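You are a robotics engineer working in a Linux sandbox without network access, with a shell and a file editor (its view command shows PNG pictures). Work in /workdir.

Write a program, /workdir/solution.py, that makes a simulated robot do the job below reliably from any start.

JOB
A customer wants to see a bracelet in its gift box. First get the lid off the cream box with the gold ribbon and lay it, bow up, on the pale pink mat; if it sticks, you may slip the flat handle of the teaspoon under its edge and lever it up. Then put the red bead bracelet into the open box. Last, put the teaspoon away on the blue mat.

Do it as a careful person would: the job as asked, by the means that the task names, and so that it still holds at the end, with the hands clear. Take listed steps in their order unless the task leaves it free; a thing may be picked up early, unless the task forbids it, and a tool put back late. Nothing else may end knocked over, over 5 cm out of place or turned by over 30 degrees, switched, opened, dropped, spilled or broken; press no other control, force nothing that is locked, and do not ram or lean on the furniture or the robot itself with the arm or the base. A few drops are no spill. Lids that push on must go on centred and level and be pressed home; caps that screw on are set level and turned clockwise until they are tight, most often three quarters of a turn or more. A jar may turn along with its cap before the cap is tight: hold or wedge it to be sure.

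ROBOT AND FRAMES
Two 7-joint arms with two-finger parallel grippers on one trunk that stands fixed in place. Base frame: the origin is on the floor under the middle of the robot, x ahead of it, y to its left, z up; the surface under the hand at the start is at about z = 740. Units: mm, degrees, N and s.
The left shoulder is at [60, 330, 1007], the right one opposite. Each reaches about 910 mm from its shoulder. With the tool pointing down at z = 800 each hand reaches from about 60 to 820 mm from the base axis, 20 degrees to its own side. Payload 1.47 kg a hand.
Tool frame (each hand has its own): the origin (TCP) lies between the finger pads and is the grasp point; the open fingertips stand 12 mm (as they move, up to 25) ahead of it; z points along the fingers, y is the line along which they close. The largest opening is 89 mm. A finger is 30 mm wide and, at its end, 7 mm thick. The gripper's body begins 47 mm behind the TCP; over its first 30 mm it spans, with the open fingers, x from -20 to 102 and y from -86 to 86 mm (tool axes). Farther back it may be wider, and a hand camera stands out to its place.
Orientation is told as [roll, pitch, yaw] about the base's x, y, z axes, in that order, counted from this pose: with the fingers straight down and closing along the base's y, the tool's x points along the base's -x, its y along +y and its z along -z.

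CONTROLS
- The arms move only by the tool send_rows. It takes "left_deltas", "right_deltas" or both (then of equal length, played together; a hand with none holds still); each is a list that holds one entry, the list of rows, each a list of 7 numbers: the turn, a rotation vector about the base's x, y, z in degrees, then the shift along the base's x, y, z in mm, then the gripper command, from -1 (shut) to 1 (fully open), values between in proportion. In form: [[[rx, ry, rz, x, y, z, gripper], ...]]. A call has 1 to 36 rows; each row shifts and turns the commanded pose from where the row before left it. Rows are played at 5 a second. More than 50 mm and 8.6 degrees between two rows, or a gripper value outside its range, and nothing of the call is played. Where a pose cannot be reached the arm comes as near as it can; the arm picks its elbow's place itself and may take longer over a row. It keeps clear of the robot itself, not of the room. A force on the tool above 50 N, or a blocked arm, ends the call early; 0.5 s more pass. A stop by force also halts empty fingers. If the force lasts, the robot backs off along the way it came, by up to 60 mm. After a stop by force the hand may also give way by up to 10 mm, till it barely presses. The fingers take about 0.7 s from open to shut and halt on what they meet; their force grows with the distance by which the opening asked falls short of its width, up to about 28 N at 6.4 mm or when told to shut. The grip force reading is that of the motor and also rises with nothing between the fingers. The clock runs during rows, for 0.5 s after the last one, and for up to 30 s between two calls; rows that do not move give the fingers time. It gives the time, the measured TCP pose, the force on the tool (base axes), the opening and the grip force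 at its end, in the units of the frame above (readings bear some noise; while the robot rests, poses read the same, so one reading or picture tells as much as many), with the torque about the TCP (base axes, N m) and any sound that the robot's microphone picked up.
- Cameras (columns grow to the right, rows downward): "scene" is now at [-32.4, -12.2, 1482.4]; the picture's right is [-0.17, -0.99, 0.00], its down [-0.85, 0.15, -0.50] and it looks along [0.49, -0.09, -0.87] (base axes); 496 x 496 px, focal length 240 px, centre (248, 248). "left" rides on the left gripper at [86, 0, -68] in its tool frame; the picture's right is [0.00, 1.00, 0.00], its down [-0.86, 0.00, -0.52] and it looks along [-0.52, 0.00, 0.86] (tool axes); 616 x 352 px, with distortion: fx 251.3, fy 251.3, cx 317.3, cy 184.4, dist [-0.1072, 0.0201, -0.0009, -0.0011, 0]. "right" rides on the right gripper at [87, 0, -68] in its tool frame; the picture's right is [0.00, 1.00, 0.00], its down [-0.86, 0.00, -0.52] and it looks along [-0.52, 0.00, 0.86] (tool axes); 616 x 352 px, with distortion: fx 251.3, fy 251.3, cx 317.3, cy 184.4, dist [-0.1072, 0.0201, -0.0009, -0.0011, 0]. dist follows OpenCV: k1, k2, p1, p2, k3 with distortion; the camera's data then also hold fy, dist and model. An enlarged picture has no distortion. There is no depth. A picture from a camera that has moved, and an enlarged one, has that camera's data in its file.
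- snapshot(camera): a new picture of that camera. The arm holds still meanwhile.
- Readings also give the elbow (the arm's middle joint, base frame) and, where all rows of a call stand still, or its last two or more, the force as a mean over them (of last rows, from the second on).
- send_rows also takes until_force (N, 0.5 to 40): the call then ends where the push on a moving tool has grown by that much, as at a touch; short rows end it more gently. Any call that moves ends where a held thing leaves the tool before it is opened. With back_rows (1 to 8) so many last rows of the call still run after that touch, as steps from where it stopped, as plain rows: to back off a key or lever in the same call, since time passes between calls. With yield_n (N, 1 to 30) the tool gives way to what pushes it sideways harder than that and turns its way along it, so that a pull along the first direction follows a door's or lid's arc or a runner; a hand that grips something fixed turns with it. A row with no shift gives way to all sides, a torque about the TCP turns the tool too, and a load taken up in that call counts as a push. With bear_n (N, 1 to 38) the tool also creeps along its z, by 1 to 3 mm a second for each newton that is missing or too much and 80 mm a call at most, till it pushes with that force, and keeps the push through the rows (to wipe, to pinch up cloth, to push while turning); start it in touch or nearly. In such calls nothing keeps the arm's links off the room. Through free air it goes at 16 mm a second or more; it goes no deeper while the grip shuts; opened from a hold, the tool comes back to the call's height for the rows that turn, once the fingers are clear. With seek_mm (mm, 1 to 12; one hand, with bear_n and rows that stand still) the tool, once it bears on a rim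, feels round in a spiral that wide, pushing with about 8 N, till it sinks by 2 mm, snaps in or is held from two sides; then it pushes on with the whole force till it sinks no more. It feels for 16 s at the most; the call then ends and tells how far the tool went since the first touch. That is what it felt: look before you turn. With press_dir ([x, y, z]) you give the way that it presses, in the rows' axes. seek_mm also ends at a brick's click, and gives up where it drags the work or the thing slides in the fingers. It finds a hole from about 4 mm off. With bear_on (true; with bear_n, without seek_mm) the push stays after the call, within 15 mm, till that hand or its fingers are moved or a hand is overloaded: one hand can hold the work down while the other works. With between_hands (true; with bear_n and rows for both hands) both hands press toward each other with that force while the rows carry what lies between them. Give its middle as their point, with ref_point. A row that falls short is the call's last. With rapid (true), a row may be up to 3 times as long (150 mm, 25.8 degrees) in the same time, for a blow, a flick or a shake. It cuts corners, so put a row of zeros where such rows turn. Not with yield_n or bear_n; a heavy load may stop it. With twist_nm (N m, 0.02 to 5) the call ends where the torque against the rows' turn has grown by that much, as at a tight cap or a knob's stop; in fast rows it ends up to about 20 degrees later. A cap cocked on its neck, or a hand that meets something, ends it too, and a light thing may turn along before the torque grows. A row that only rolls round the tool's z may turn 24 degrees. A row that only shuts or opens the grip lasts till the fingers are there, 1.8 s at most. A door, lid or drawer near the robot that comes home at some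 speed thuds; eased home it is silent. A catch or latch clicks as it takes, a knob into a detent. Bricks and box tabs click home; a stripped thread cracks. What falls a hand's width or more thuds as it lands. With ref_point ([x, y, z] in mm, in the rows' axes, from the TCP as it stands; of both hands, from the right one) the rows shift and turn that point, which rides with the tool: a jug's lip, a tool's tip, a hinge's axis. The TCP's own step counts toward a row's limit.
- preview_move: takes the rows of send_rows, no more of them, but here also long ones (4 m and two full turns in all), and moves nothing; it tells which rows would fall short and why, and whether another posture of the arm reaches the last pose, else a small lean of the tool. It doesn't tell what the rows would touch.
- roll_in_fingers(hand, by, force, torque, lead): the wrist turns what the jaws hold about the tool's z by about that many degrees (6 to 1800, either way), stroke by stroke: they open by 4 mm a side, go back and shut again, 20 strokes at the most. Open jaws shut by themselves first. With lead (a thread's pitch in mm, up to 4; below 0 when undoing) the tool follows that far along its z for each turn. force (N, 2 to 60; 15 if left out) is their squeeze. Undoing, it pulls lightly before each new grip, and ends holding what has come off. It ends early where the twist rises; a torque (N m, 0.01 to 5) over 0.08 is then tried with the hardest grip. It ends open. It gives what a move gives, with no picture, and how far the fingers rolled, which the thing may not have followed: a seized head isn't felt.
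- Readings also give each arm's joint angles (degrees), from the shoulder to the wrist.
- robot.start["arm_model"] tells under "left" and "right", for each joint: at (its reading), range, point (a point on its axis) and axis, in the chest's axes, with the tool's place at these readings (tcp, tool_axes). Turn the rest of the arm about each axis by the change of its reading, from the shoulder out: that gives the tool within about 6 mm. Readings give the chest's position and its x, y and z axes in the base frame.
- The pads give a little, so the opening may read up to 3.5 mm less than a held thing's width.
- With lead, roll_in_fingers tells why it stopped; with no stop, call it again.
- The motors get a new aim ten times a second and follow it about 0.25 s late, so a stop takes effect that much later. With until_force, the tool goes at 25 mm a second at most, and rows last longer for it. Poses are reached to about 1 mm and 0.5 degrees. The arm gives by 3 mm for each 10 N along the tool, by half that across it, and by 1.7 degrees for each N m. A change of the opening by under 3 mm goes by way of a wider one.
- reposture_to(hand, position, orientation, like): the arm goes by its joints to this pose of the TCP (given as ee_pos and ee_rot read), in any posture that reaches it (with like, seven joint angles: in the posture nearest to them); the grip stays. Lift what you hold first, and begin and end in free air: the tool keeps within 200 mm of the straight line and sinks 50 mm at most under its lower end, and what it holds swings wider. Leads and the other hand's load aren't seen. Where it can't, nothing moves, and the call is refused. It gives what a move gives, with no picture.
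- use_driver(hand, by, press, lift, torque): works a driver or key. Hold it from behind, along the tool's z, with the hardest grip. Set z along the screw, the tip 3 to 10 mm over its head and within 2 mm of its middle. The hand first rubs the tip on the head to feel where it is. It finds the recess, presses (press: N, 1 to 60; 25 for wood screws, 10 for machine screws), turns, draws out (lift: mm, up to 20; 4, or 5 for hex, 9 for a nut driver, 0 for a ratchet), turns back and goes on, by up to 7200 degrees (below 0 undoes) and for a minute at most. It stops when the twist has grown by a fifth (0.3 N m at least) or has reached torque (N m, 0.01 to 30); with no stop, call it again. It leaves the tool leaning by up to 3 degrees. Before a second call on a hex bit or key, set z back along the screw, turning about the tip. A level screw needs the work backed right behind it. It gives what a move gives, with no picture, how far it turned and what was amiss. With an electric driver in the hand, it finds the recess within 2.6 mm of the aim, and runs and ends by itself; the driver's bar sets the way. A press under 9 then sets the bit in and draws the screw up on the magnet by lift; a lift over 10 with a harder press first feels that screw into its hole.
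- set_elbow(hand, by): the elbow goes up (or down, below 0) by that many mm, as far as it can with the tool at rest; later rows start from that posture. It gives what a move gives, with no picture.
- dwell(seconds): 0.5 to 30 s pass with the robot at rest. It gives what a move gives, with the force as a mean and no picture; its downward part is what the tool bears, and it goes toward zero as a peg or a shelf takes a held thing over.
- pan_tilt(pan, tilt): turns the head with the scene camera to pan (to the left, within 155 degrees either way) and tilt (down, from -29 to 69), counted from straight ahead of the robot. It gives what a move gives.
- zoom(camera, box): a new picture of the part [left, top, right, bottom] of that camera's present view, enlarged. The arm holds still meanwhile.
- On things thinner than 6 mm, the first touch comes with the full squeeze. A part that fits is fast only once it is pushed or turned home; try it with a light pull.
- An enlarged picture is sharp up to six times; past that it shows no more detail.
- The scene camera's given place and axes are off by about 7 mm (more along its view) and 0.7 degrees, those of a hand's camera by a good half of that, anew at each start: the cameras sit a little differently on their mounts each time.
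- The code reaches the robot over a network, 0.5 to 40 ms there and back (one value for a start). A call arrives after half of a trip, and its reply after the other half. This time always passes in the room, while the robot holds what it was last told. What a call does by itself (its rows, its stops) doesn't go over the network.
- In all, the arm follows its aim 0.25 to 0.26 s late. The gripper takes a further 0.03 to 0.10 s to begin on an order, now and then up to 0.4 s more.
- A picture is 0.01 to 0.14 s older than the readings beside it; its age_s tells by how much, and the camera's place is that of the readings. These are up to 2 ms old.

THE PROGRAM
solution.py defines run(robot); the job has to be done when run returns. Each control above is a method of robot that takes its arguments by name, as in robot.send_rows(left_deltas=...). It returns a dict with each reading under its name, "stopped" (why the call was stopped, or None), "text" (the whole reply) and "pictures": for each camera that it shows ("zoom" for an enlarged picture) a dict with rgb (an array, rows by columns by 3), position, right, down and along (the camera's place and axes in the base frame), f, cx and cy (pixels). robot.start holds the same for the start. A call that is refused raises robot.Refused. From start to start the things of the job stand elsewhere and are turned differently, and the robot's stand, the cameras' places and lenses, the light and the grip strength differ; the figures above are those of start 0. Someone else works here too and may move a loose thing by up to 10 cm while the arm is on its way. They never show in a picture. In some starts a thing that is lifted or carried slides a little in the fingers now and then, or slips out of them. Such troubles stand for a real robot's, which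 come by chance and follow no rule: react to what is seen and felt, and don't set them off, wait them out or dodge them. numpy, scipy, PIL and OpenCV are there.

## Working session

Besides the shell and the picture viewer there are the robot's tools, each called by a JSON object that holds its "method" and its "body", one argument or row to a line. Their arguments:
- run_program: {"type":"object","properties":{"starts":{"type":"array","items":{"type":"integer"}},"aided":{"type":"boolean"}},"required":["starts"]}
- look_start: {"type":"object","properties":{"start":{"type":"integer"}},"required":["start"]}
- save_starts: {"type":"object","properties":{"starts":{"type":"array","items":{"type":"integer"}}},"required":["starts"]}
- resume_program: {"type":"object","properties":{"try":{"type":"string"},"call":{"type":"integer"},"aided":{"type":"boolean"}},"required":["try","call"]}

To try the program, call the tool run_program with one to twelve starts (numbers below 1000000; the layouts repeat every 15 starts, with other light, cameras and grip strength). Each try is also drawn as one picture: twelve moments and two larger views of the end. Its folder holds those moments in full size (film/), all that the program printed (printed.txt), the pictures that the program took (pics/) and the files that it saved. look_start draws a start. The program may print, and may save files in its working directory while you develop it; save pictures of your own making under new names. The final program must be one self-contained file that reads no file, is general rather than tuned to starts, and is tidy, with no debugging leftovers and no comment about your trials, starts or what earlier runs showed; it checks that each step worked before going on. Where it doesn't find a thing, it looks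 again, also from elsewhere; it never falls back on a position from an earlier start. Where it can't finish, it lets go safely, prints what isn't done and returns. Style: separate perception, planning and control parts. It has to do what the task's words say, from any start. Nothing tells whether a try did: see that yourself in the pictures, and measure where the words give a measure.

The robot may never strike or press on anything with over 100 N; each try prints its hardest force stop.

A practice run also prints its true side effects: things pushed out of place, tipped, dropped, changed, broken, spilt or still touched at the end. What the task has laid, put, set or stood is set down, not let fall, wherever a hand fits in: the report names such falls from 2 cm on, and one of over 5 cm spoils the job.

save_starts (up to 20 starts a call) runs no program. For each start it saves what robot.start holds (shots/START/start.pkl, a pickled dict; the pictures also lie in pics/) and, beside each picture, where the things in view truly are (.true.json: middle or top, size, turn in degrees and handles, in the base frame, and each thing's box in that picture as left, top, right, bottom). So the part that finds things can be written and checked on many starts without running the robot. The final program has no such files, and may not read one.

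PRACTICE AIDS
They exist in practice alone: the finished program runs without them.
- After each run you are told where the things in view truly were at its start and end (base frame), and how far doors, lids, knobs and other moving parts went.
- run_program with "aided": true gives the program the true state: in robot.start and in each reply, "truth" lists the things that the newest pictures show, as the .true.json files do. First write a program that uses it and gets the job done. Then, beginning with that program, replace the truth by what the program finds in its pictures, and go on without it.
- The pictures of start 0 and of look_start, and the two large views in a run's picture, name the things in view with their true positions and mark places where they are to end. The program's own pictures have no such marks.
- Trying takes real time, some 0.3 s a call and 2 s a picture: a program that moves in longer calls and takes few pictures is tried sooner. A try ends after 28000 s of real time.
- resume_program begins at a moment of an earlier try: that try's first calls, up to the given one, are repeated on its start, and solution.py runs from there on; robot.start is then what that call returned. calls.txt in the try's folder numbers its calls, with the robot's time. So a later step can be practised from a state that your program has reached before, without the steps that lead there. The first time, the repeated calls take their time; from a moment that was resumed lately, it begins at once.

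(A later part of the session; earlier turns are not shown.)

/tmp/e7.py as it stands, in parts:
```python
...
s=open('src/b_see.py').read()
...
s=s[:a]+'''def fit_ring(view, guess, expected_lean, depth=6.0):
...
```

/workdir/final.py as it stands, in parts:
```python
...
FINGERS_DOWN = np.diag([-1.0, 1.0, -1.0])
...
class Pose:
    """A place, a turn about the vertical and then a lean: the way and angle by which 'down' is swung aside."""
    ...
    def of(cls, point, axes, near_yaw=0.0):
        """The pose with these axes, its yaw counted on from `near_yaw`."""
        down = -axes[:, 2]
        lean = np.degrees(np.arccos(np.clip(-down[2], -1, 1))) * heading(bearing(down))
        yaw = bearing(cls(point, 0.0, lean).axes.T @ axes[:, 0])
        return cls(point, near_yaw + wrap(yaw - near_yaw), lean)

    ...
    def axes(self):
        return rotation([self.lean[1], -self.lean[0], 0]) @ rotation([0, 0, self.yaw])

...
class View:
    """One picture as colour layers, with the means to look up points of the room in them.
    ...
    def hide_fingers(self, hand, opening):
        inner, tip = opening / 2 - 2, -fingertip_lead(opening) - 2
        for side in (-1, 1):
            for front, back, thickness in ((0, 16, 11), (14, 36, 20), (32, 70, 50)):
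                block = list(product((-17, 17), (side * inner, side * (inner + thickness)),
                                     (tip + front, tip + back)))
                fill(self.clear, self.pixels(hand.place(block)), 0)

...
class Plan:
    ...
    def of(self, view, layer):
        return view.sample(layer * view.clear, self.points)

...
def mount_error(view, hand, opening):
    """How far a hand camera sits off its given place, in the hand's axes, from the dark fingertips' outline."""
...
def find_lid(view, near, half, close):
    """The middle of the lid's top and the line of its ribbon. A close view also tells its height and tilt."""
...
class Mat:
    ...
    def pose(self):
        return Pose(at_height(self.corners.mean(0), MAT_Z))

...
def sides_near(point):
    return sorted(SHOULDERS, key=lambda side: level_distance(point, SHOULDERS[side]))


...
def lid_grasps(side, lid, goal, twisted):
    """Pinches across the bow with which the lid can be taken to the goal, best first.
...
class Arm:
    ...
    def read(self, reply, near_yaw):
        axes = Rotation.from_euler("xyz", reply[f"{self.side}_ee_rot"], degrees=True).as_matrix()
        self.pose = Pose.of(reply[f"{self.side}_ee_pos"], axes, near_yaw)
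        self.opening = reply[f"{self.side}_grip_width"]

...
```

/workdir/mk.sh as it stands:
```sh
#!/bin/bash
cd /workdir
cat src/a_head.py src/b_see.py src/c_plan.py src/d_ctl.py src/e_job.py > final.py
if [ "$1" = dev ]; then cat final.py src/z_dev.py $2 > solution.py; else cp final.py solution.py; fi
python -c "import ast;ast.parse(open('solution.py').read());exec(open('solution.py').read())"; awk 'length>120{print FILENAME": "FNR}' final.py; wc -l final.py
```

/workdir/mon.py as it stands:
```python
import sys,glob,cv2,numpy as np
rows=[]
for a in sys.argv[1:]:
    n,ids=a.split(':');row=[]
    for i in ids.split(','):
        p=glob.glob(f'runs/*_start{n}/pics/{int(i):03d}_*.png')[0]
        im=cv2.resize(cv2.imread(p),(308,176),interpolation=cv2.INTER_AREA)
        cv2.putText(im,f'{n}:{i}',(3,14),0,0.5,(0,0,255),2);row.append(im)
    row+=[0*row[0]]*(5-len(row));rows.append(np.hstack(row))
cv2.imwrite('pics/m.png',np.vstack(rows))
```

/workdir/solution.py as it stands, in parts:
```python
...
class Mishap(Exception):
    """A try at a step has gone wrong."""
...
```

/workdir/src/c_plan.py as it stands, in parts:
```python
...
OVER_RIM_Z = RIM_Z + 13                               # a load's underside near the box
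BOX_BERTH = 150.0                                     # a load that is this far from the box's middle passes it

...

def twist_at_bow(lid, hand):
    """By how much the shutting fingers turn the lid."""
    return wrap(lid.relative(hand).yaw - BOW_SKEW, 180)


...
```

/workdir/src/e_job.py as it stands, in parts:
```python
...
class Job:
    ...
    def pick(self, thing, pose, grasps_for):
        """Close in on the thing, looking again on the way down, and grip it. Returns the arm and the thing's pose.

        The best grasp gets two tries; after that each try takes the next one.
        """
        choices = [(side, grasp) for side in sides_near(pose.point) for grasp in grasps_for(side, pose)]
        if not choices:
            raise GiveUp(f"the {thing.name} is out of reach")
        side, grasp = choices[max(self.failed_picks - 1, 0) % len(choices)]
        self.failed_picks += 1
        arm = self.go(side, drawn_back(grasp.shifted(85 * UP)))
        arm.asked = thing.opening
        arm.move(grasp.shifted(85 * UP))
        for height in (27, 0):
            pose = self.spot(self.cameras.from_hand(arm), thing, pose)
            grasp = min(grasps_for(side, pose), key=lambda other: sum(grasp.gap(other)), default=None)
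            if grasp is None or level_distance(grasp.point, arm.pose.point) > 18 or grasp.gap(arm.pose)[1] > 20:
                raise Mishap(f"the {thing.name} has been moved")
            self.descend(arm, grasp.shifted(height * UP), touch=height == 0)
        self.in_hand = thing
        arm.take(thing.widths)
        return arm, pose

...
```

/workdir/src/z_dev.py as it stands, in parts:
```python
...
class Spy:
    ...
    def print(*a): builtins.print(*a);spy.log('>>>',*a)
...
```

View /workdir/pics/m.png

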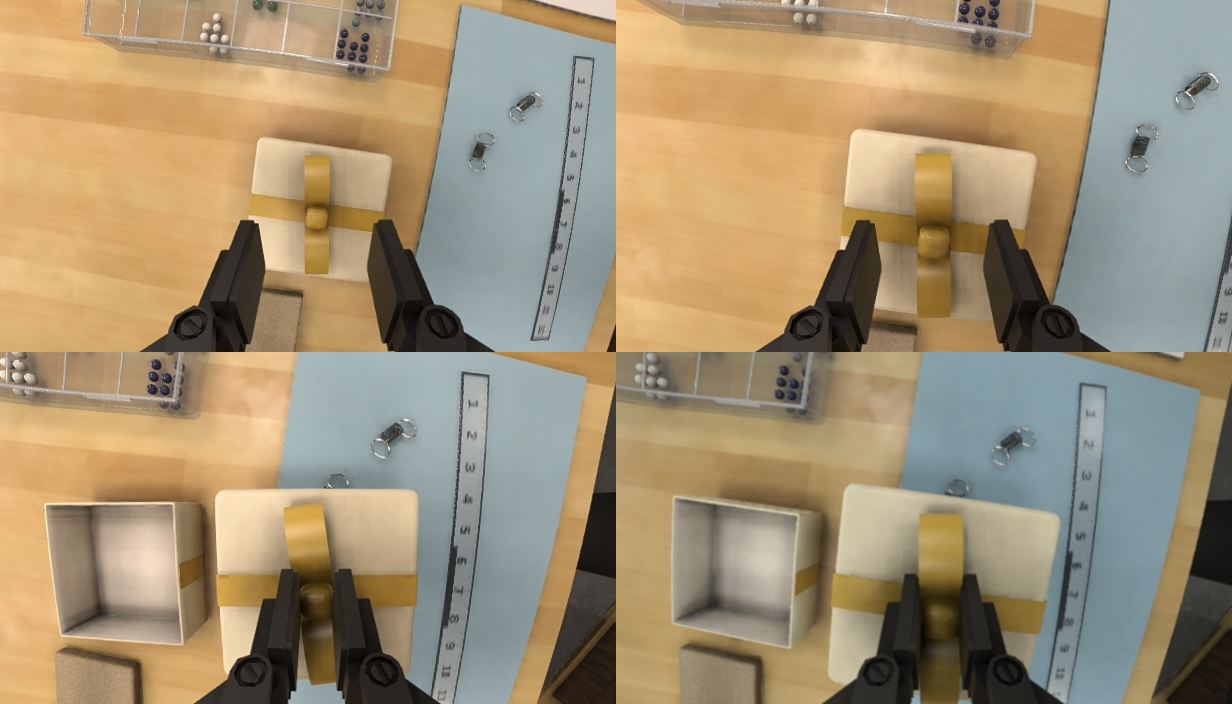

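{"method": "run_program", "body": {
  "starts": [13077,14083,15089,20012,31007,42004,53013,64019,75025,86031,97037,108043]
}}

```text
start 13077: the program ran to its end; ended at 178 s after 121 calls; force stops 0; side effects: none; picture: runs/029_start13077/film.png
truly, at the start (base frame, mm): box lid middle [790.0, 50.0, 782.0], turned 90.0 degrees; pink bead mat middle [588.0, -348.0, 742.0], turned 88.0 degrees; red stock bracelet middle [720.0, 280.0, 744.0], turned -109.0 degrees; gift box middle [790.0, 50.0, 761.0], turned 90.0 degrees; bead spoon middle [546.0, 274.0, 747.0], turned 134.0 degrees; blue bead mat middle [558.0, 18.0, 742.0], turned 89.0 degrees; spring bead stopper middle [596.0, -77.0, 749.0], turned 45.0 degrees; long ruler middle [520.0, 18.0, 745.0], turned 95.0 degrees; short ruler middle [500.0, -336.0, 745.0], turned 88.0 degrees; spring bead stopper middle [637.0, -24.0, 749.0], turned 80.0 degrees; measuring jug middle [660.0, 490.0, 812.0], turned 30.0 degrees
truly, at the end (base frame, mm): box lid middle [619.0, -281.0, 770.0], turned 111.0 degrees; pink bead mat middle [588.0, -348.0, 742.0], turned 89.0 degrees; red stock bracelet middle [784.0, 50.0, 748.0], turned -9.0 degrees; gift box middle [789.0, 51.0, 761.0], turned 104.0 degrees; bead spoon middle [580.0, 71.0, 751.0], turned 97.0 degrees; blue bead mat middle [558.0, 18.0, 742.0], turned 89.0 degrees
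truly, parts that move: far bead box lid turns from 0 (shut) to 115 (open) degrees: -0 at the start, -0 to -0 on the way, -0 at the end; cleaner lid turns from 0 (shut) to 100 (open) degrees: -0 at the start, -0 to -0 on the way, -0 at the end
Trying again: the spoon is no longer seen where it was.
The lid is on the pink mat, the bracelet in the box and the spoon on the blue mat.

start 14083: the program ran to its end; ended at 154 s after 102 calls; force stops 0; side effects: none; picture: runs/029_start14083/film.png
truly, at the start (base frame, mm): box lid middle [790.0, 50.0, 782.0], turned 90.0 degrees; pink bead mat middle [588.0, -348.0, 742.0], turned 89.0 degrees; red stock bracelet middle [635.0, 271.0, 744.0], turned -76.0 degrees; gift box middle [790.0, 50.0, 761.0], turned 90.0 degrees; bead spoon middle [520.0, 270.0, 747.0], turned 90.0 degrees; blue bead mat middle [558.0, 18.0, 742.0], turned 89.0 degrees; measuring jug middle [660.0, 490.0, 812.0], turned 30.0 degrees; teal jar cap middle [800.0, 400.0, 809.0], turned 90.0 degrees; purple bracelet middle [830.0, 245.0, 852.0], turned 90.0 degrees; long ruler middle [520.0, 19.0, 745.0], turned 95.0 degrees; spring bead stopper middle [596.0, -77.0, 749.0], turned 45.0 degrees; short ruler middle [500.0, -335.0, 745.0], turned 88.0 degrees; teal bead jar middle [800.0, 400.0, 776.0], turned 90.0 degrees; cleaner lid middle [641.0, 670.0, 857.0], turned to -0.0 degrees (shut 0.0, open 100.0); coral jar cap middle [815.0, 475.0, 809.0], turned 90.0 degrees; bracelet arm middle [830.0, 220.0, 810.0], turned 90.0 degrees
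truly, at the end (base frame, mm): box lid middle [616.0, -285.0, 770.0], turned 110.0 degrees; pink bead mat middle [588.0, -348.0, 742.0], turned 89.0 degrees; red stock bracelet middle [790.0, 53.0, 748.0], turned 24.0 degrees; gift box middle [790.0, 50.0, 761.0], turned 105.0 degrees; bead spoon middle [587.0, 53.0, 751.0], turned 90.0 degrees; blue bead mat middle [558.0, 18.0, 742.0], turned 89.0 degrees
truly, parts that move: cleaner lid turns from 0 (shut) to 100 (open) degrees: -0 at the start, -0 to -0 on the way, -0 at the end; far bead box lid turns from 0 (shut) to 115 (open) degrees: -0 at the start, -0 to -0 on the way, -0 at the end
The lid is on the pink mat, the bracelet in the box and the spoon on the blue mat.

start 15089: the program ran to its end; ended at 149 s after 100 calls; force stops 0; side effects: none; picture: runs/029_start15089/film.png
truly, at the start (base frame, mm): box lid middle [740.0, 100.0, 782.0], turned 90.0 degrees; pink bead mat middle [538.0, -298.0, 742.0], turned 89.0 degrees; red stock bracelet middle [557.0, 317.0, 744.0], turned 147.0 degrees; gift box middle [740.0, 100.0, 761.0], turned 90.0 degrees; bead spoon middle [413.0, 338.0, 747.0], turned 7.0 degrees; blue bead mat middle [508.0, 68.0, 742.0], turned 89.0 degrees; long ruler middle [470.0, 68.0, 745.0], turned 95.0 degrees; short ruler middle [450.0, -285.0, 745.0], turned 88.0 degrees; spring bead stopper middle [546.0, -27.0, 749.0], turned 45.0 degrees; spring bead stopper middle [587.0, 26.0, 749.0], turned 80.0 degrees; measuring jug middle [610.0, 540.0, 812.0], turned 30.0 degrees
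truly, at the end (base frame, mm): box lid middle [569.0, -295.0, 770.0], turned 100.0 degrees; pink bead mat middle [538.0, -298.0, 742.0], turned 89.0 degrees; red stock bracelet middle [738.0, 105.0, 748.0], turned -114.0 degrees; gift box middle [740.0, 100.0, 761.0], turned 90.0 degrees; bead spoon middle [559.0, 105.0, 751.0], turned 67.0 degrees; blue bead mat middle [508.0, 68.0, 742.0], turned 89.0 degrees
truly, parts that move: far bead box lid turns from 0 (shut) to 115 (open) degrees: -0 at the start, -0 to -0 on the way, -0 at the end; cleaner lid turns from 0 (shut) to 100 (open) degrees: -0 at the start, -0 to -0 on the way, -0 at the end
The lid is on the pink mat, the bracelet in the box and the spoon on the blue mat.

start 20012: the program ran to its end; ended at 155 s after 102 calls; force stops 0; side effects: none; picture: runs/029_start20012/film.png
truly, at the start (base frame, mm): box lid middle [790.0, 0.0, 782.0], turned 90.0 degrees; pink bead mat middle [588.0, -398.0, 742.0], turned 89.0 degrees; red stock bracelet middle [605.0, 228.0, 744.0], turned -107.0 degrees; gift box middle [790.0, 0.0, 761.0], turned 90.0 degrees; bead spoon middle [466.0, 212.0, 747.0], turned 23.0 degrees; blue bead mat middle [558.0, -32.0, 742.0], turned 89.0 degrees; spring bead stopper middle [596.0, -127.0, 749.0], turned 45.0 degrees; long ruler middle [520.0, -31.0, 745.0], turned 95.0 degrees; short ruler middle [500.0, -385.0, 745.0], turned 88.0 degrees; spring bead stopper middle [637.0, -74.0, 749.0], turned 80.0 degrees; measuring jug middle [660.0, 440.0, 812.0], turned 30.0 degrees; purple bracelet middle [830.0, 195.0, 852.0], turned 90.0 degrees
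truly, at the end (base frame, mm): box lid middle [603.0, -321.0, 770.0], turned 108.0 degrees; pink bead mat middle [588.0, -398.0, 742.0], turned 89.0 degrees; red stock bracelet middle [788.0, 1.0, 748.0], turned -8.0 degrees; gift box middle [786.0, 2.0, 761.0], turned 106.0 degrees; bead spoon middle [610.0, 7.0, 751.0], turned 68.0 degrees; blue bead mat middle [558.0, -32.0, 742.0], turned 89.0 degrees
truly, parts that move: far bead box lid turns from 0 (shut) to 115 (open) degrees: -0 at the start, -0 to -0 on the way, -0 at the end; cleaner lid turns from 0 (shut) to 100 (open) degrees: -0 at the start, -0 to -0 on the way, -0 at the end
The lid is on the pink mat, the bracelet in the box and the spoon on the blue mat.

start 31007: the program ran to its end; ended at 227 s after 157 calls; force stops 0; side effects: none; picture: runs/029_start31007/film.png
truly, at the start (base frame, mm): box lid middle [790.0, 0.0, 782.0], turned 90.0 degrees; pink bead mat middle [588.0, -398.0, 742.0], turned 89.0 degrees; red stock bracelet middle [605.0, 228.0, 744.0], turned -107.0 degrees; gift box middle [790.0, 0.0, 761.0], turned 90.0 degrees; bead spoon middle [466.0, 212.0, 747.0], turned 23.0 degrees; blue bead mat middle [558.0, -32.0, 742.0], turned 89.0 degrees; long ruler middle [520.0, -31.0, 745.0], turned 95.0 degrees; spring bead stopper middle [596.0, -127.0, 749.0], turned 45.0 degrees; short ruler middle [500.0, -385.0, 745.0], turned 88.0 degrees; spring bead stopper middle [637.0, -74.0, 749.0], turned 80.0 degrees; measuring jug middle [660.0, 440.0, 812.0], turned 30.0 degrees; purple bracelet middle [830.0, 195.0, 852.0], turned 90.0 degrees
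truly, at the end (base frame, mm): box lid middle [594.0, -314.0, 770.0], turned 99.0 degrees; pink bead mat middle [588.0, -398.0, 742.0], turned 89.0 degrees; red stock bracelet middle [791.0, 3.0, 748.0], turned -12.0 degrees; gift box middle [790.0, 1.0, 761.0], turned 104.0 degrees; bead spoon middle [607.0, 27.0, 751.0], turned 75.0 degrees; blue bead mat middle [558.0, -32.0, 742.0], turned 89.0 degrees
truly, parts that move: far bead box lid turns from 0 (shut) to 115 (open) degrees: -0 at the start, -0 to -0 on the way, -0 at the end; cleaner lid turns from 0 (shut) to 100 (open) degrees: -0 at the start, -0 to -0 on the way, -0 at the end
Trying again: the lid has been moved.
Trying again: the spoon is no longer seen where it was.
Trying again: it slipped out of the fingers.
The lid is on the pink mat, the bracelet in the box and the spoon on the blue mat.

start 42004: the program ran to its end; ended at 149 s after 101 calls; force stops 0; side effects: none; picture: runs/029_start42004/film.png
truly, at the start (base frame, mm): box lid middle [740.0, 50.0, 782.0], turned 90.0 degrees; pink bead mat middle [538.0, -348.0, 742.0], turned 89.0 degrees; red stock bracelet middle [659.0, 259.0, 744.0], turned -85.0 degrees; gift box middle [740.0, 50.0, 761.0], turned 90.0 degrees; bead spoon middle [430.0, 291.0, 747.0], turned 10.0 degrees; blue bead mat middle [508.0, 18.0, 742.0], turned 89.0 degrees; spring bead stopper middle [546.0, -77.0, 749.0], turned 45.0 degrees; short ruler middle [450.0, -335.0, 745.0], turned 88.0 degrees; long ruler middle [470.0, 18.0, 745.0], turned 95.0 degrees; spring bead stopper middle [587.0, -24.0, 749.0], turned 80.0 degrees
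truly, at the end (base frame, mm): box lid middle [575.0, -298.0, 770.0], turned 108.0 degrees; pink bead mat middle [538.0, -348.0, 742.0], turned 89.0 degrees; red stock bracelet middle [741.0, 52.0, 748.0], turned 7.0 degrees; gift box middle [741.0, 50.0, 761.0], turned 90.0 degrees; bead spoon middle [562.0, 63.0, 751.0], turned 71.0 degrees; blue bead mat middle [508.0, 18.0, 742.0], turned 89.0 degrees; red link middle [561.0, -691.0, 1140.0], turned to 0.0 degrees (shut 0.0, open 75.0)
truly, parts that move: far bead box lid turns from 0 (shut) to 115 (open) degrees: -0 at the start, -0 to -0 on the way, -0 at the end; cleaner lid turns from 0 (shut) to 100 (open) degrees: -0 at the start, -0 to -0 on the way, -0 at the end; red link turns from 0 (shut) to 75 (open) degrees: 0 at the start, 0 to 0 on the way, 0 at the end
The lid is on the pink mat, the bracelet in the box and the spoon on the blue mat.

start 53013: the program ran to its end; ended at 149 s after 99 calls; force stops 0; side effects: none; picture: runs/029_start53013/film.png
truly, at the start (base frame, mm): box lid middle [790.0, 50.0, 782.0], turned 90.0 degrees; pink bead mat middle [588.0, -348.0, 742.0], turned 89.0 degrees; red stock bracelet middle [716.0, 266.0, 744.0], turned -22.0 degrees; gift box middle [790.0, 50.0, 761.0], turned 90.0 degrees; bead spoon middle [476.0, 260.0, 747.0], turned 29.0 degrees; blue bead mat middle [558.0, 18.0, 742.0], turned 89.0 degrees; long ruler middle [520.0, 19.0, 745.0], turned 95.0 degrees; spring bead stopper middle [596.0, -77.0, 749.0], turned 45.0 degrees; short ruler middle [500.0, -335.0, 745.0], turned 88.0 degrees; spring bead stopper middle [637.0, -24.0, 749.0], turned 80.0 degrees; measuring jug middle [660.0, 490.0, 812.0],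 turned 30.0 degrees
truly, at the end (base frame, mm): box lid middle [614.0, -283.0, 770.0], turned 100.0 degrees; pink bead mat middle [588.0, -348.0, 742.0], turned 89.0 degrees; red stock bracelet middle [786.0, 52.0, 748.0], turned 79.0 degrees; gift box middle [787.0, 52.0, 761.0], turned 105.0 degrees; bead spoon middle [607.0, 64.0, 751.0], turned 74.0 degrees; blue bead mat middle [558.0, 18.0, 742.0], turned 89.0 degrees
truly, parts that move: far bead box lid turns from 0 (shut) to 115 (open) degrees: -0 at the start, -0 to -0 on the way, -0 at the end; cleaner lid turns from 0 (shut) to 100 (open) degrees: -0 at the start, -0 to -0 on the way, -0 at the end
The lid is on the pink mat, the bracelet in the box and the spoon on the blue mat.

start 64019: the program ran to its end; ended at 147 s after 100 calls; force stops 0; side effects: none; picture: runs/029_start64019/film.png
truly, at the start (base frame, mm): box lid middle [740.0, 100.0, 782.0], turned 90.0 degrees; pink bead mat middle [538.0, -298.0, 742.0], turned 88.0 degrees; red stock bracelet middle [557.0, 317.0, 744.0], turned 147.0 degrees; gift box middle [740.0, 100.0, 761.0], turned 90.0 degrees; bead spoon middle [413.0, 338.0, 747.0], turned 7.0 degrees; blue bead mat middle [508.0, 68.0, 742.0], turned 89.0 degrees; spring bead stopper middle [546.0, -27.0, 749.0], turned 45.0 degrees; long ruler middle [470.0, 68.0, 745.0], turned 95.0 degrees; short ruler middle [450.0, -286.0, 745.0], turned 88.0 degrees; spring bead stopper middle [587.0, 26.0, 749.0], turned 80.0 degrees
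truly, at the end (base frame, mm): box lid middle [572.0, -298.0, 770.0], turned 109.0 degrees; pink bead mat middle [538.0, -298.0, 742.0], turned 88.0 degrees; red stock bracelet middle [737.0, 101.0, 748.0], turned -114.0 degrees; gift box middle [739.0, 100.0, 761.0], turned 90.0 degrees; bead spoon middle [527.0, 113.0, 751.0], turned -83.0 degrees; blue bead mat middle [508.0, 68.0, 742.0], turned 89.0 degrees
truly, parts that move: far bead box lid turns from 0 (shut) to 115 (open) degrees: -0 at the start, -0 to -0 on the way, -0 at the end; cleaner lid turns from 0 (shut) to 100 (open) degrees: -0 at the start, -0 to -0 on the way, -0 at the end
The lid is on the pink mat, the bracelet in the box and the spoon on the blue mat.

start 75025: the program ran to its end; ended at 151 s after 102 calls; force stops 0; side effects: none; picture: runs/029_start75025/film.png
truly, at the start (base frame, mm): box lid middle [790.0, 50.0, 782.0], turned 90.0 degrees; pink bead mat middle [588.0, -348.0, 742.0], turned 89.0 degrees; red stock bracelet middle [724.0, 258.0, 744.0], turned -96.0 degrees; gift box middle [790.0, 50.0, 761.0], turned 90.0 degrees; bead spoon middle [552.0, 272.0, 747.0], turned -143.0 degrees; blue bead mat middle [558.0, 18.0, 742.0], turned 89.0 degrees; long ruler middle [520.0, 19.0, 745.0], turned 95.0 degrees; spring bead stopper middle [596.0, -77.0, 749.0], turned 45.0 degrees; spring bead stopper middle [637.0, -24.0, 749.0], turned 80.0 degrees; short ruler middle [500.0, -335.0, 745.0], turned 88.0 degrees
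truly, at the end (base frame, mm): box lid middle [622.0, -288.0, 770.0], turned 110.0 degrees; pink bead mat middle [588.0, -348.0, 742.0], turned 89.0 degrees; red stock bracelet middle [791.0, 50.0, 748.0], turned 5.0 degrees; gift box middle [790.0, 49.0, 761.0], turned 105.0 degrees; bead spoon middle [596.0, 64.0, 751.0], turned -99.0 degrees; blue bead mat middle [558.0, 18.0, 742.0], turned 89.0 degrees
truly, parts that move: far bead box lid turns from 0 (shut) to 115 (open) degrees: -0 at the start, -0 to -0 on the way, -0 at the end; cleaner lid turns from 0 (shut) to 100 (open) degrees: -0 at the start, -0 to -0 on the way, -0 at the end
The lid is on the pink mat, the bracelet in the box and the spoon on the blue mat.

start 86031: the program ran to its end; ended at 151 s after 102 calls; force stops 0; side effects: none; picture: runs/029_start86031/film.png
truly, at the start (base frame, mm): box lid middle [790.0, 100.0, 782.0], turned 90.0 degrees; pink bead mat middle [588.0, -298.0, 742.0], turned 89.0 degrees; red stock bracelet middle [680.0, 310.0, 744.0], turned 90.0 degrees; gift box middle [790.0, 100.0, 761.0], turned 90.0 degrees; bead spoon middle [505.0, 307.0, 747.0], turned -160.0 degrees; blue bead mat middle [558.0, 68.0, 742.0], turned 89.0 degrees; long ruler middle [520.0, 69.0, 745.0], turned 95.0 degrees; spring bead stopper middle [596.0, -27.0, 749.0], turned 45.0 degrees; short ruler middle [500.0, -285.0, 745.0], turned 88.0 degrees; spring bead stopper middle [637.0, 26.0, 749.0], turned 80.0 degrees
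truly, at the end (base frame, mm): box lid middle [618.0, -278.0, 770.0], turned 103.0 degrees; pink bead mat middle [588.0, -298.0, 742.0], turned 89.0 degrees; red stock bracelet middle [790.0, 102.0, 748.0], turned -172.0 degrees; gift box middle [789.0, 101.0, 761.0], turned 104.0 degrees; bead spoon middle [597.0, 102.0, 751.0], turned -100.0 degrees; blue bead mat middle [558.0, 68.0, 742.0], turned 89.0 degrees
truly, parts that move: far bead box lid turns from 0 (shut) to 115 (open) degrees: -0 at the start, -0 to -0 on the way, -0 at the end; cleaner lid turns from 0 (shut) to 100 (open) degrees: -0 at the start, -0 to -0 on the way, -0 at the end
The lid is on the pink mat, the bracelet in the box and the spoon on the blue mat.

start 97037: the program ran to its end; ended at 154 s after 102 calls; force stops 0; side effects: none; picture: runs/029_start97037/film.png
truly, at the start (base frame, mm): box lid middle [790.0, 0.0, 782.0], turned 90.0 degrees; pink bead mat middle [588.0, -398.0, 742.0], turned 89.0 degrees; red stock bracelet middle [605.0, 228.0, 744.0], turned -107.0 degrees; gift box middle [790.0, 0.0, 761.0], turned 90.0 degrees; bead spoon middle [466.0, 212.0, 747.0], turned 23.0 degrees; blue bead mat middle [558.0, -32.0, 742.0], turned 89.0 degrees; spring bead stopper middle [596.0, -127.0, 749.0], turned 45.0 degrees; long ruler middle [520.0, -31.0, 745.0], turned 95.0 degrees; short ruler middle [500.0, -385.0, 745.0], turned 88.0 degrees; spring bead stopper middle [637.0, -74.0, 749.0], turned 80.0 degrees; measuring jug middle [660.0, 440.0, 812.0], turned 30.0 degrees; purple bracelet middle [830.0, 195.0, 852.0], turned 90.0 degrees
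truly, at the end (base frame, mm): box lid middle [594.0, -319.0, 770.0], turned 98.0 degrees; pink bead mat middle [588.0, -398.0, 742.0], turned 89.0 degrees; red stock bracelet middle [789.0, 2.0, 748.0], turned -8.0 degrees; gift box middle [788.0, 2.0, 761.0], turned 107.0 degrees; bead spoon middle [607.0, 0.0, 751.0], turned 68.0 degrees; blue bead mat middle [558.0, -32.0, 742.0], turned 89.0 degrees
truly, parts that move: far bead box lid turns from 0 (shut) to 115 (open) degrees: -0 at the start, -0 to -0 on the way, -0 at the end; cleaner lid turns from 0 (shut) to 100 (open) degrees: -0 at the start, -0 to -0 on the way, -0 at the end
The lid is on the pink mat, the bracelet in the box and the spoon on the blue mat.

start 108043: the program ran to its end; ended at 147 s after 99 calls; force stops 0; side effects: none; picture: runs/029_start108043/film.png
truly, at the start (base frame, mm): box lid middle [790.0, 50.0, 782.0], turned 90.0 degrees; pink bead mat middle [588.0, -348.0, 742.0], turned 88.0 degrees; red stock bracelet middle [635.0, 271.0, 744.0], turned -76.0 degrees; gift box middle [790.0, 50.0, 761.0], turned 90.0 degrees; bead spoon middle [520.0, 270.0, 747.0], turned 90.0 degrees; blue bead mat middle [558.0, 18.0, 742.0], turned 89.0 degrees; long ruler middle [520.0, 18.0, 745.0], turned 95.0 degrees; spring bead stopper middle [596.0, -77.0, 749.0], turned 45.0 degrees; spring bead stopper middle [637.0, -24.0, 749.0], turned 80.0 degrees; short ruler middle [500.0, -336.0, 745.0], turned 88.0 degrees; measuring jug middle [660.0, 490.0, 812.0], turned 30.0 degrees
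truly, at the end (base frame, mm): box lid middle [613.0, -281.0, 770.0], turned 100.0 degrees; pink bead mat middle [588.0, -348.0, 742.0], turned 89.0 degrees; red stock bracelet middle [790.0, 50.0, 748.0], turned 24.0 degrees; gift box middle [789.0, 51.0, 761.0], turned 104.0 degrees; bead spoon middle [587.0, 62.0, 751.0], turned 89.0 degrees; blue bead mat middle [558.0, 18.0, 742.0], turned 89.0 degrees
truly, parts that move: far bead box lid turns from 0 (shut) to 115 (open) degrees: -0 at the start, -0 to -0 on the way, -0 at the end; cleaner lid turns from 0 (shut) to 100 (open) degrees: -0 at the start, -0 to -0 on the way, -0 at the end
The lid is on the pink mat, the bracelet in the box and the spoon on the blue mat.
```

```bash
cd /workdir && echo $(ls runs/029_start31007/pics | grep png | sed 's/.png//' | tr '\n' ' '); sed -n 8,34p runs/029_start31007/calls.txt | tr '\n' ';'; cat > rp.py <<'EOF'
import json,cv2,glob,sys
exec(open('/workdir/final.py').read())
np.set_printoptions(precision=1,suppress=True)
def load(n,i,opening,shift=0.0):
    p=glob.glob(f'/workdir/runs/*_start{n}/pics/{i:03d}_*.png')
    p=[q for q in p if 'left' in q or len(p)==1][0]
    c=json.load(open(p[:-3]+'json'));c['rgb']=cv2.imread(p)[...,::-1].copy();v=View(c)
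    tool=v.axes.T@np.array([[0,1,0],[-.857,0,-.515],[-.515,0,.857]])
    hand=Pose.of(v.origin-tool@[86,0,-68],tool@FINGERS_DOWN)
    if np.any(shift):v=View(c,hand.axes@shift)
    v.hide_fingers(hand,opening)
    return v,hand
EOF
python - <<'EOF'
exec(open('/workdir/rp.py').read())
E=[]
for i in (0,13):
    v,h=load(31007,i,88.6);v.clear[:]=1;e=mount_error(v,h,88.6);print(i,e);E+=[e] if e is not None else []
e=np.median(E,axis=0)
for i,o,half in ((14,88.6,110),(17,48,60),(20,48,60),(21,48,60)):
    try:v,h=load(31007,i,o,e)
    except IndexError:continue
    print(i,h.point,h.yaw,h.tilt,[(s.pose.point,round(s.pose.yaw),round(s.pose.tilt),round(s.score,2)) for s in find_lid(v,Pose([790,0,782]),half,True)])
EOF
```

```text
000_left 000_right 000_scene 004_zoom 005_zoom 007_right 008_zoom 010_zoom 013_left 014_zoom 019_right 024_right 025_zoom 028_left 029_zoom 033_left 037_left 044_left 048_left 059_right 060_zoom 062_right 063_zoom 067_zoom 069_zoom 071_zoom 075_left 079_left 091_left 093_left 105_zoom 108_right 109_zoom 112_zoom 114_right 115_zoom 117_zoom 120_zoom 123_left 125_left 131_right 132_zoom 136_zoom 138_zoom 141_left 144_left 156_right 157_zoom 161_zoom 163_zoom 166_left 169_left 181_zoom 185_right 186_zoom
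8 11.0 s reposture_to;9 11.0 s zoom;10 13.2 s reposture_to;11 13.2 s snapshot;12 13.4 s zoom;13 15.7 s reposture_to;14 18.2 s reposture_to;15 19.9 s send_rows;16 20.0 s snapshot;17 22.0 s send_rows;18 23.2 s send_rows;19 25.8 s reposture_to;20 25.8 s snapshot;21 26.0 s zoom;22 27.8 s reposture_to;23 29.8 s reposture_to;24 29.9 s snapshot;25 30.0 s zoom;26 32.1 s reposture_to;27 33.6 s send_rows;28 33.7 s snapshot;29 34.6 s send_rows;30 37.5 s send_rows;31 37.5 s snapshot;32 40.7 s send_rows;33 41.7 s send_rows;34 42.8 s send_rows;0 [ 1.7 -0.6 -5.3]
13 [ 1.5 -0.6 -5.1]
14 [ 721.6   31.  1017.8] 155.85107777073506 30.725327834412933 [(array([789.7,  -0.5, 783.2]), 0, 0, 0.82)]
```

```bash
cd /workdir && python - <<'EOF'
exec(open('/workdir/rp.py').read())
v,h=load(31007,0,88.6)
c=json.load(open('runs/029_start31007/pics/000_right.json'))
for i in (0,7):
    p=f'runs/029_start31007/pics/{i:03d}_right.png';c=json.load(open(p[:-3]+'json'));c['rgb']=cv2.imread(p)[...,::-1].copy();v=View(c)
    tool=v.axes.T@np.array([[0,1,0],[-.857,0,-.515],[-.515,0,.857]]);hand=Pose.of(v.origin-tool@[87,0,-68],tool@FINGERS_DOWN)
    e=mount_error(v,hand,88.6);print(e)
v,h=load(31007,19,48,e)
print(h.point,h.yaw,h.tilt,[(s.pose.point,round(s.pose.yaw),round(s.pose.tilt),round(s.score,2)) for s in find_lid(v,Pose([790,0,782]),60,True)])
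for p in([789.7,-.5,783.2],[790,0.5,783],[791,0,783],[789,0,783]):
    for side in sides_near(p):
        print(p,side,[(round(g.tilt),round(g.yaw)) for g in lid_grasps(side,Pose(p,0.0),np.array([588,-398,744]),0)])
EOF
python mon.py 31007:14,19,33,37,44 31007:123,125,141,161,169
```

```text
[ 3.3  2.1 -7. ]
None
[786.6  -6.7 896.2] -104.89890533284085 49.9195943312178 [(array([786.3,  -0.8, 785.8]), 1, 0, 0.77)]
[789.7, -0.5, 783.2] right [(50, -105)]
[789.7, -0.5, 783.2] left [(38, 113), (40, 116), (44, 120), (50, 121)]
[790, 0.5, 783] left [(38, 113), (40, 116), (44, 120), (50, 121)]
[790, 0.5, 783] right [(50, -105)]
[791, 0, 783] left [(38, 113), (40, 116), (44, 120), (50, 121)]
[791, 0, 783] right [(50, -105)]
[789, 0, 783] left [(38, 113), (40, 116), (44, 120), (50, 121)]
[789, 0, 783] right [(50, -105)]
```

View /workdir/pics/m.png

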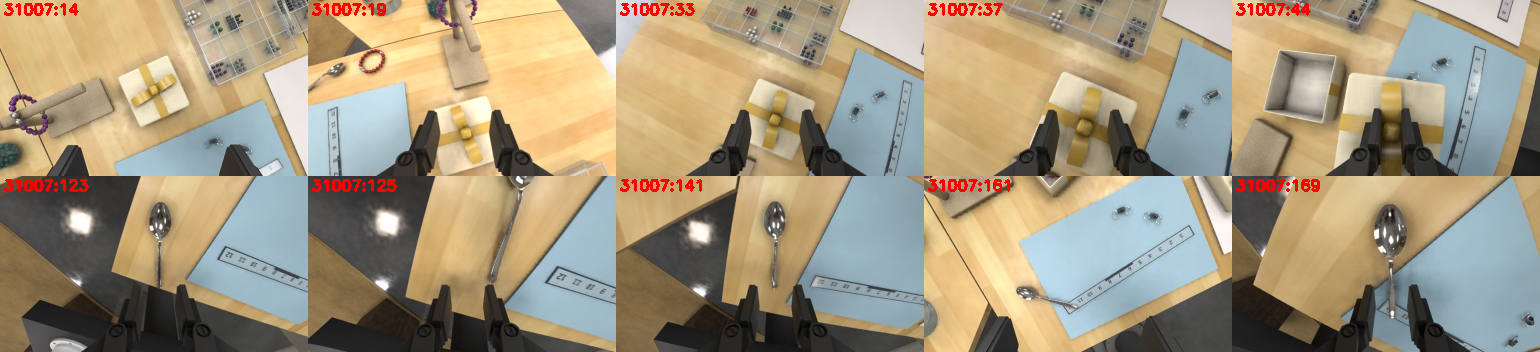

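```bash
cd /workdir && python - <<'EOF'
s=open('src/e_job.py').read()
old='''        choices = [(side, grasp) for side in sides_near(pose.point) for grasp in grasps_for(side, pose)]
'''
new='''        choices = grasp_choices(pose, grasps_for)
'''
assert old in s;s=s.replace(old,new)
old='''raise Mishap(f"the {thing.name} has been moved")'''
new='''raise Mishap(f"the hand isn't placed right for the {thing.name} as it lies now")'''
assert old in s;s=s.replace(old,new)
open('src/e_job.py','w').write(s)
s=open('src/c_plan.py').read()
old='''def twist_at_bow(lid, hand):'''
new='''def grasp_choices(pose, grasps_for):
    """Both arms' grasps, each with its side: those of the nearer arm first, strongly slanted ones last."""
    choices = [(side, grasp) for side in sides_near(pose.point) for grasp in grasps_for(side, pose)]
    return sorted(choices, key=lambda choice: choice[1].tilt > STRONG_SLANT)


def twist_at_bow(lid, hand):'''
s=s.replace(old,new)
old='''BOX_BERTH = 150.0 '''
i=s.index(old);j=s.index('\n',i)
s=s[:j+1]+"STRONG_SLANT = 42.0                                   # fingers that slant more bring the wrist low over other things\n"+s[j+1:]
open('src/c_plan.py','w').write(s)
EOF
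./mk.sh && diff good_v2.py solution.py; cp solution.py good_v3.py; python - <<'EOF'
exec(open('/workdir/solution.py').read())
for p in([789.7,-.5,783.2],[790,-50,783],[740,-.5,783],[790,50,783]):
    print(p,[(s[0],round(g.tilt)) for s,g in grasp_choices(Pose(p),partial(lid_grasps,goal=np.array(p)+[-202,-398,0],twisted=0))])
print([n%15 for n in (200012,210001,220008,230004,240005,250011,260002,270008,280004,290005,300011,310002)])
EOF
```

```text
1221 final.py
543a544
> STRONG_SLANT = 42.0                                   # fingers that slant more bring the wrist low over other things
656a658,663
> def grasp_choices(pose, grasps_for):
>     """Both arms' grasps, each with its side: those of the nearer arm first, strongly slanted ones last."""
>     choices = [(side, grasp) for side in sides_near(pose.point) for grasp in grasps_for(side, pose)]
>     return sorted(choices, key=lambda choice: choice[1].tilt > STRONG_SLANT)
> 
> 
1028c1035
<         choices = [(side, grasp) for side in sides_near(pose.point) for grasp in grasps_for(side, pose)]
---
>         choices = grasp_choices(pose, grasps_for)
1040c1047
<                 raise Mishap(f"the {thing.name} has been moved")
---
>                 raise Mishap(f"the hand isn't placed right for the {thing.name} as it lies now")
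[789.7, -0.5, 783.2] [('l', 38), ('l', 40), ('r', 50), ('l', 44), ('l', 50)]
[790, -50, 783] [('r', 44), ('r', 50), ('l', 44), ('l', 50)]
[740, -0.5, 783] [('r', 32), ('r', 38), ('r', 40), ('l', 25), ('l', 32), ('l', 38), ('l', 40), ('r', 44), ('r', 50), ('l', 44), ('l', 50)]
[790, 50, 783] [('l', 32), ('l', 38), ('l', 40), ('l', 44), ('l', 50)]
[2, 1, 3, 9, 5, 6, 7, 8, 14, 10, 11, 12]
```

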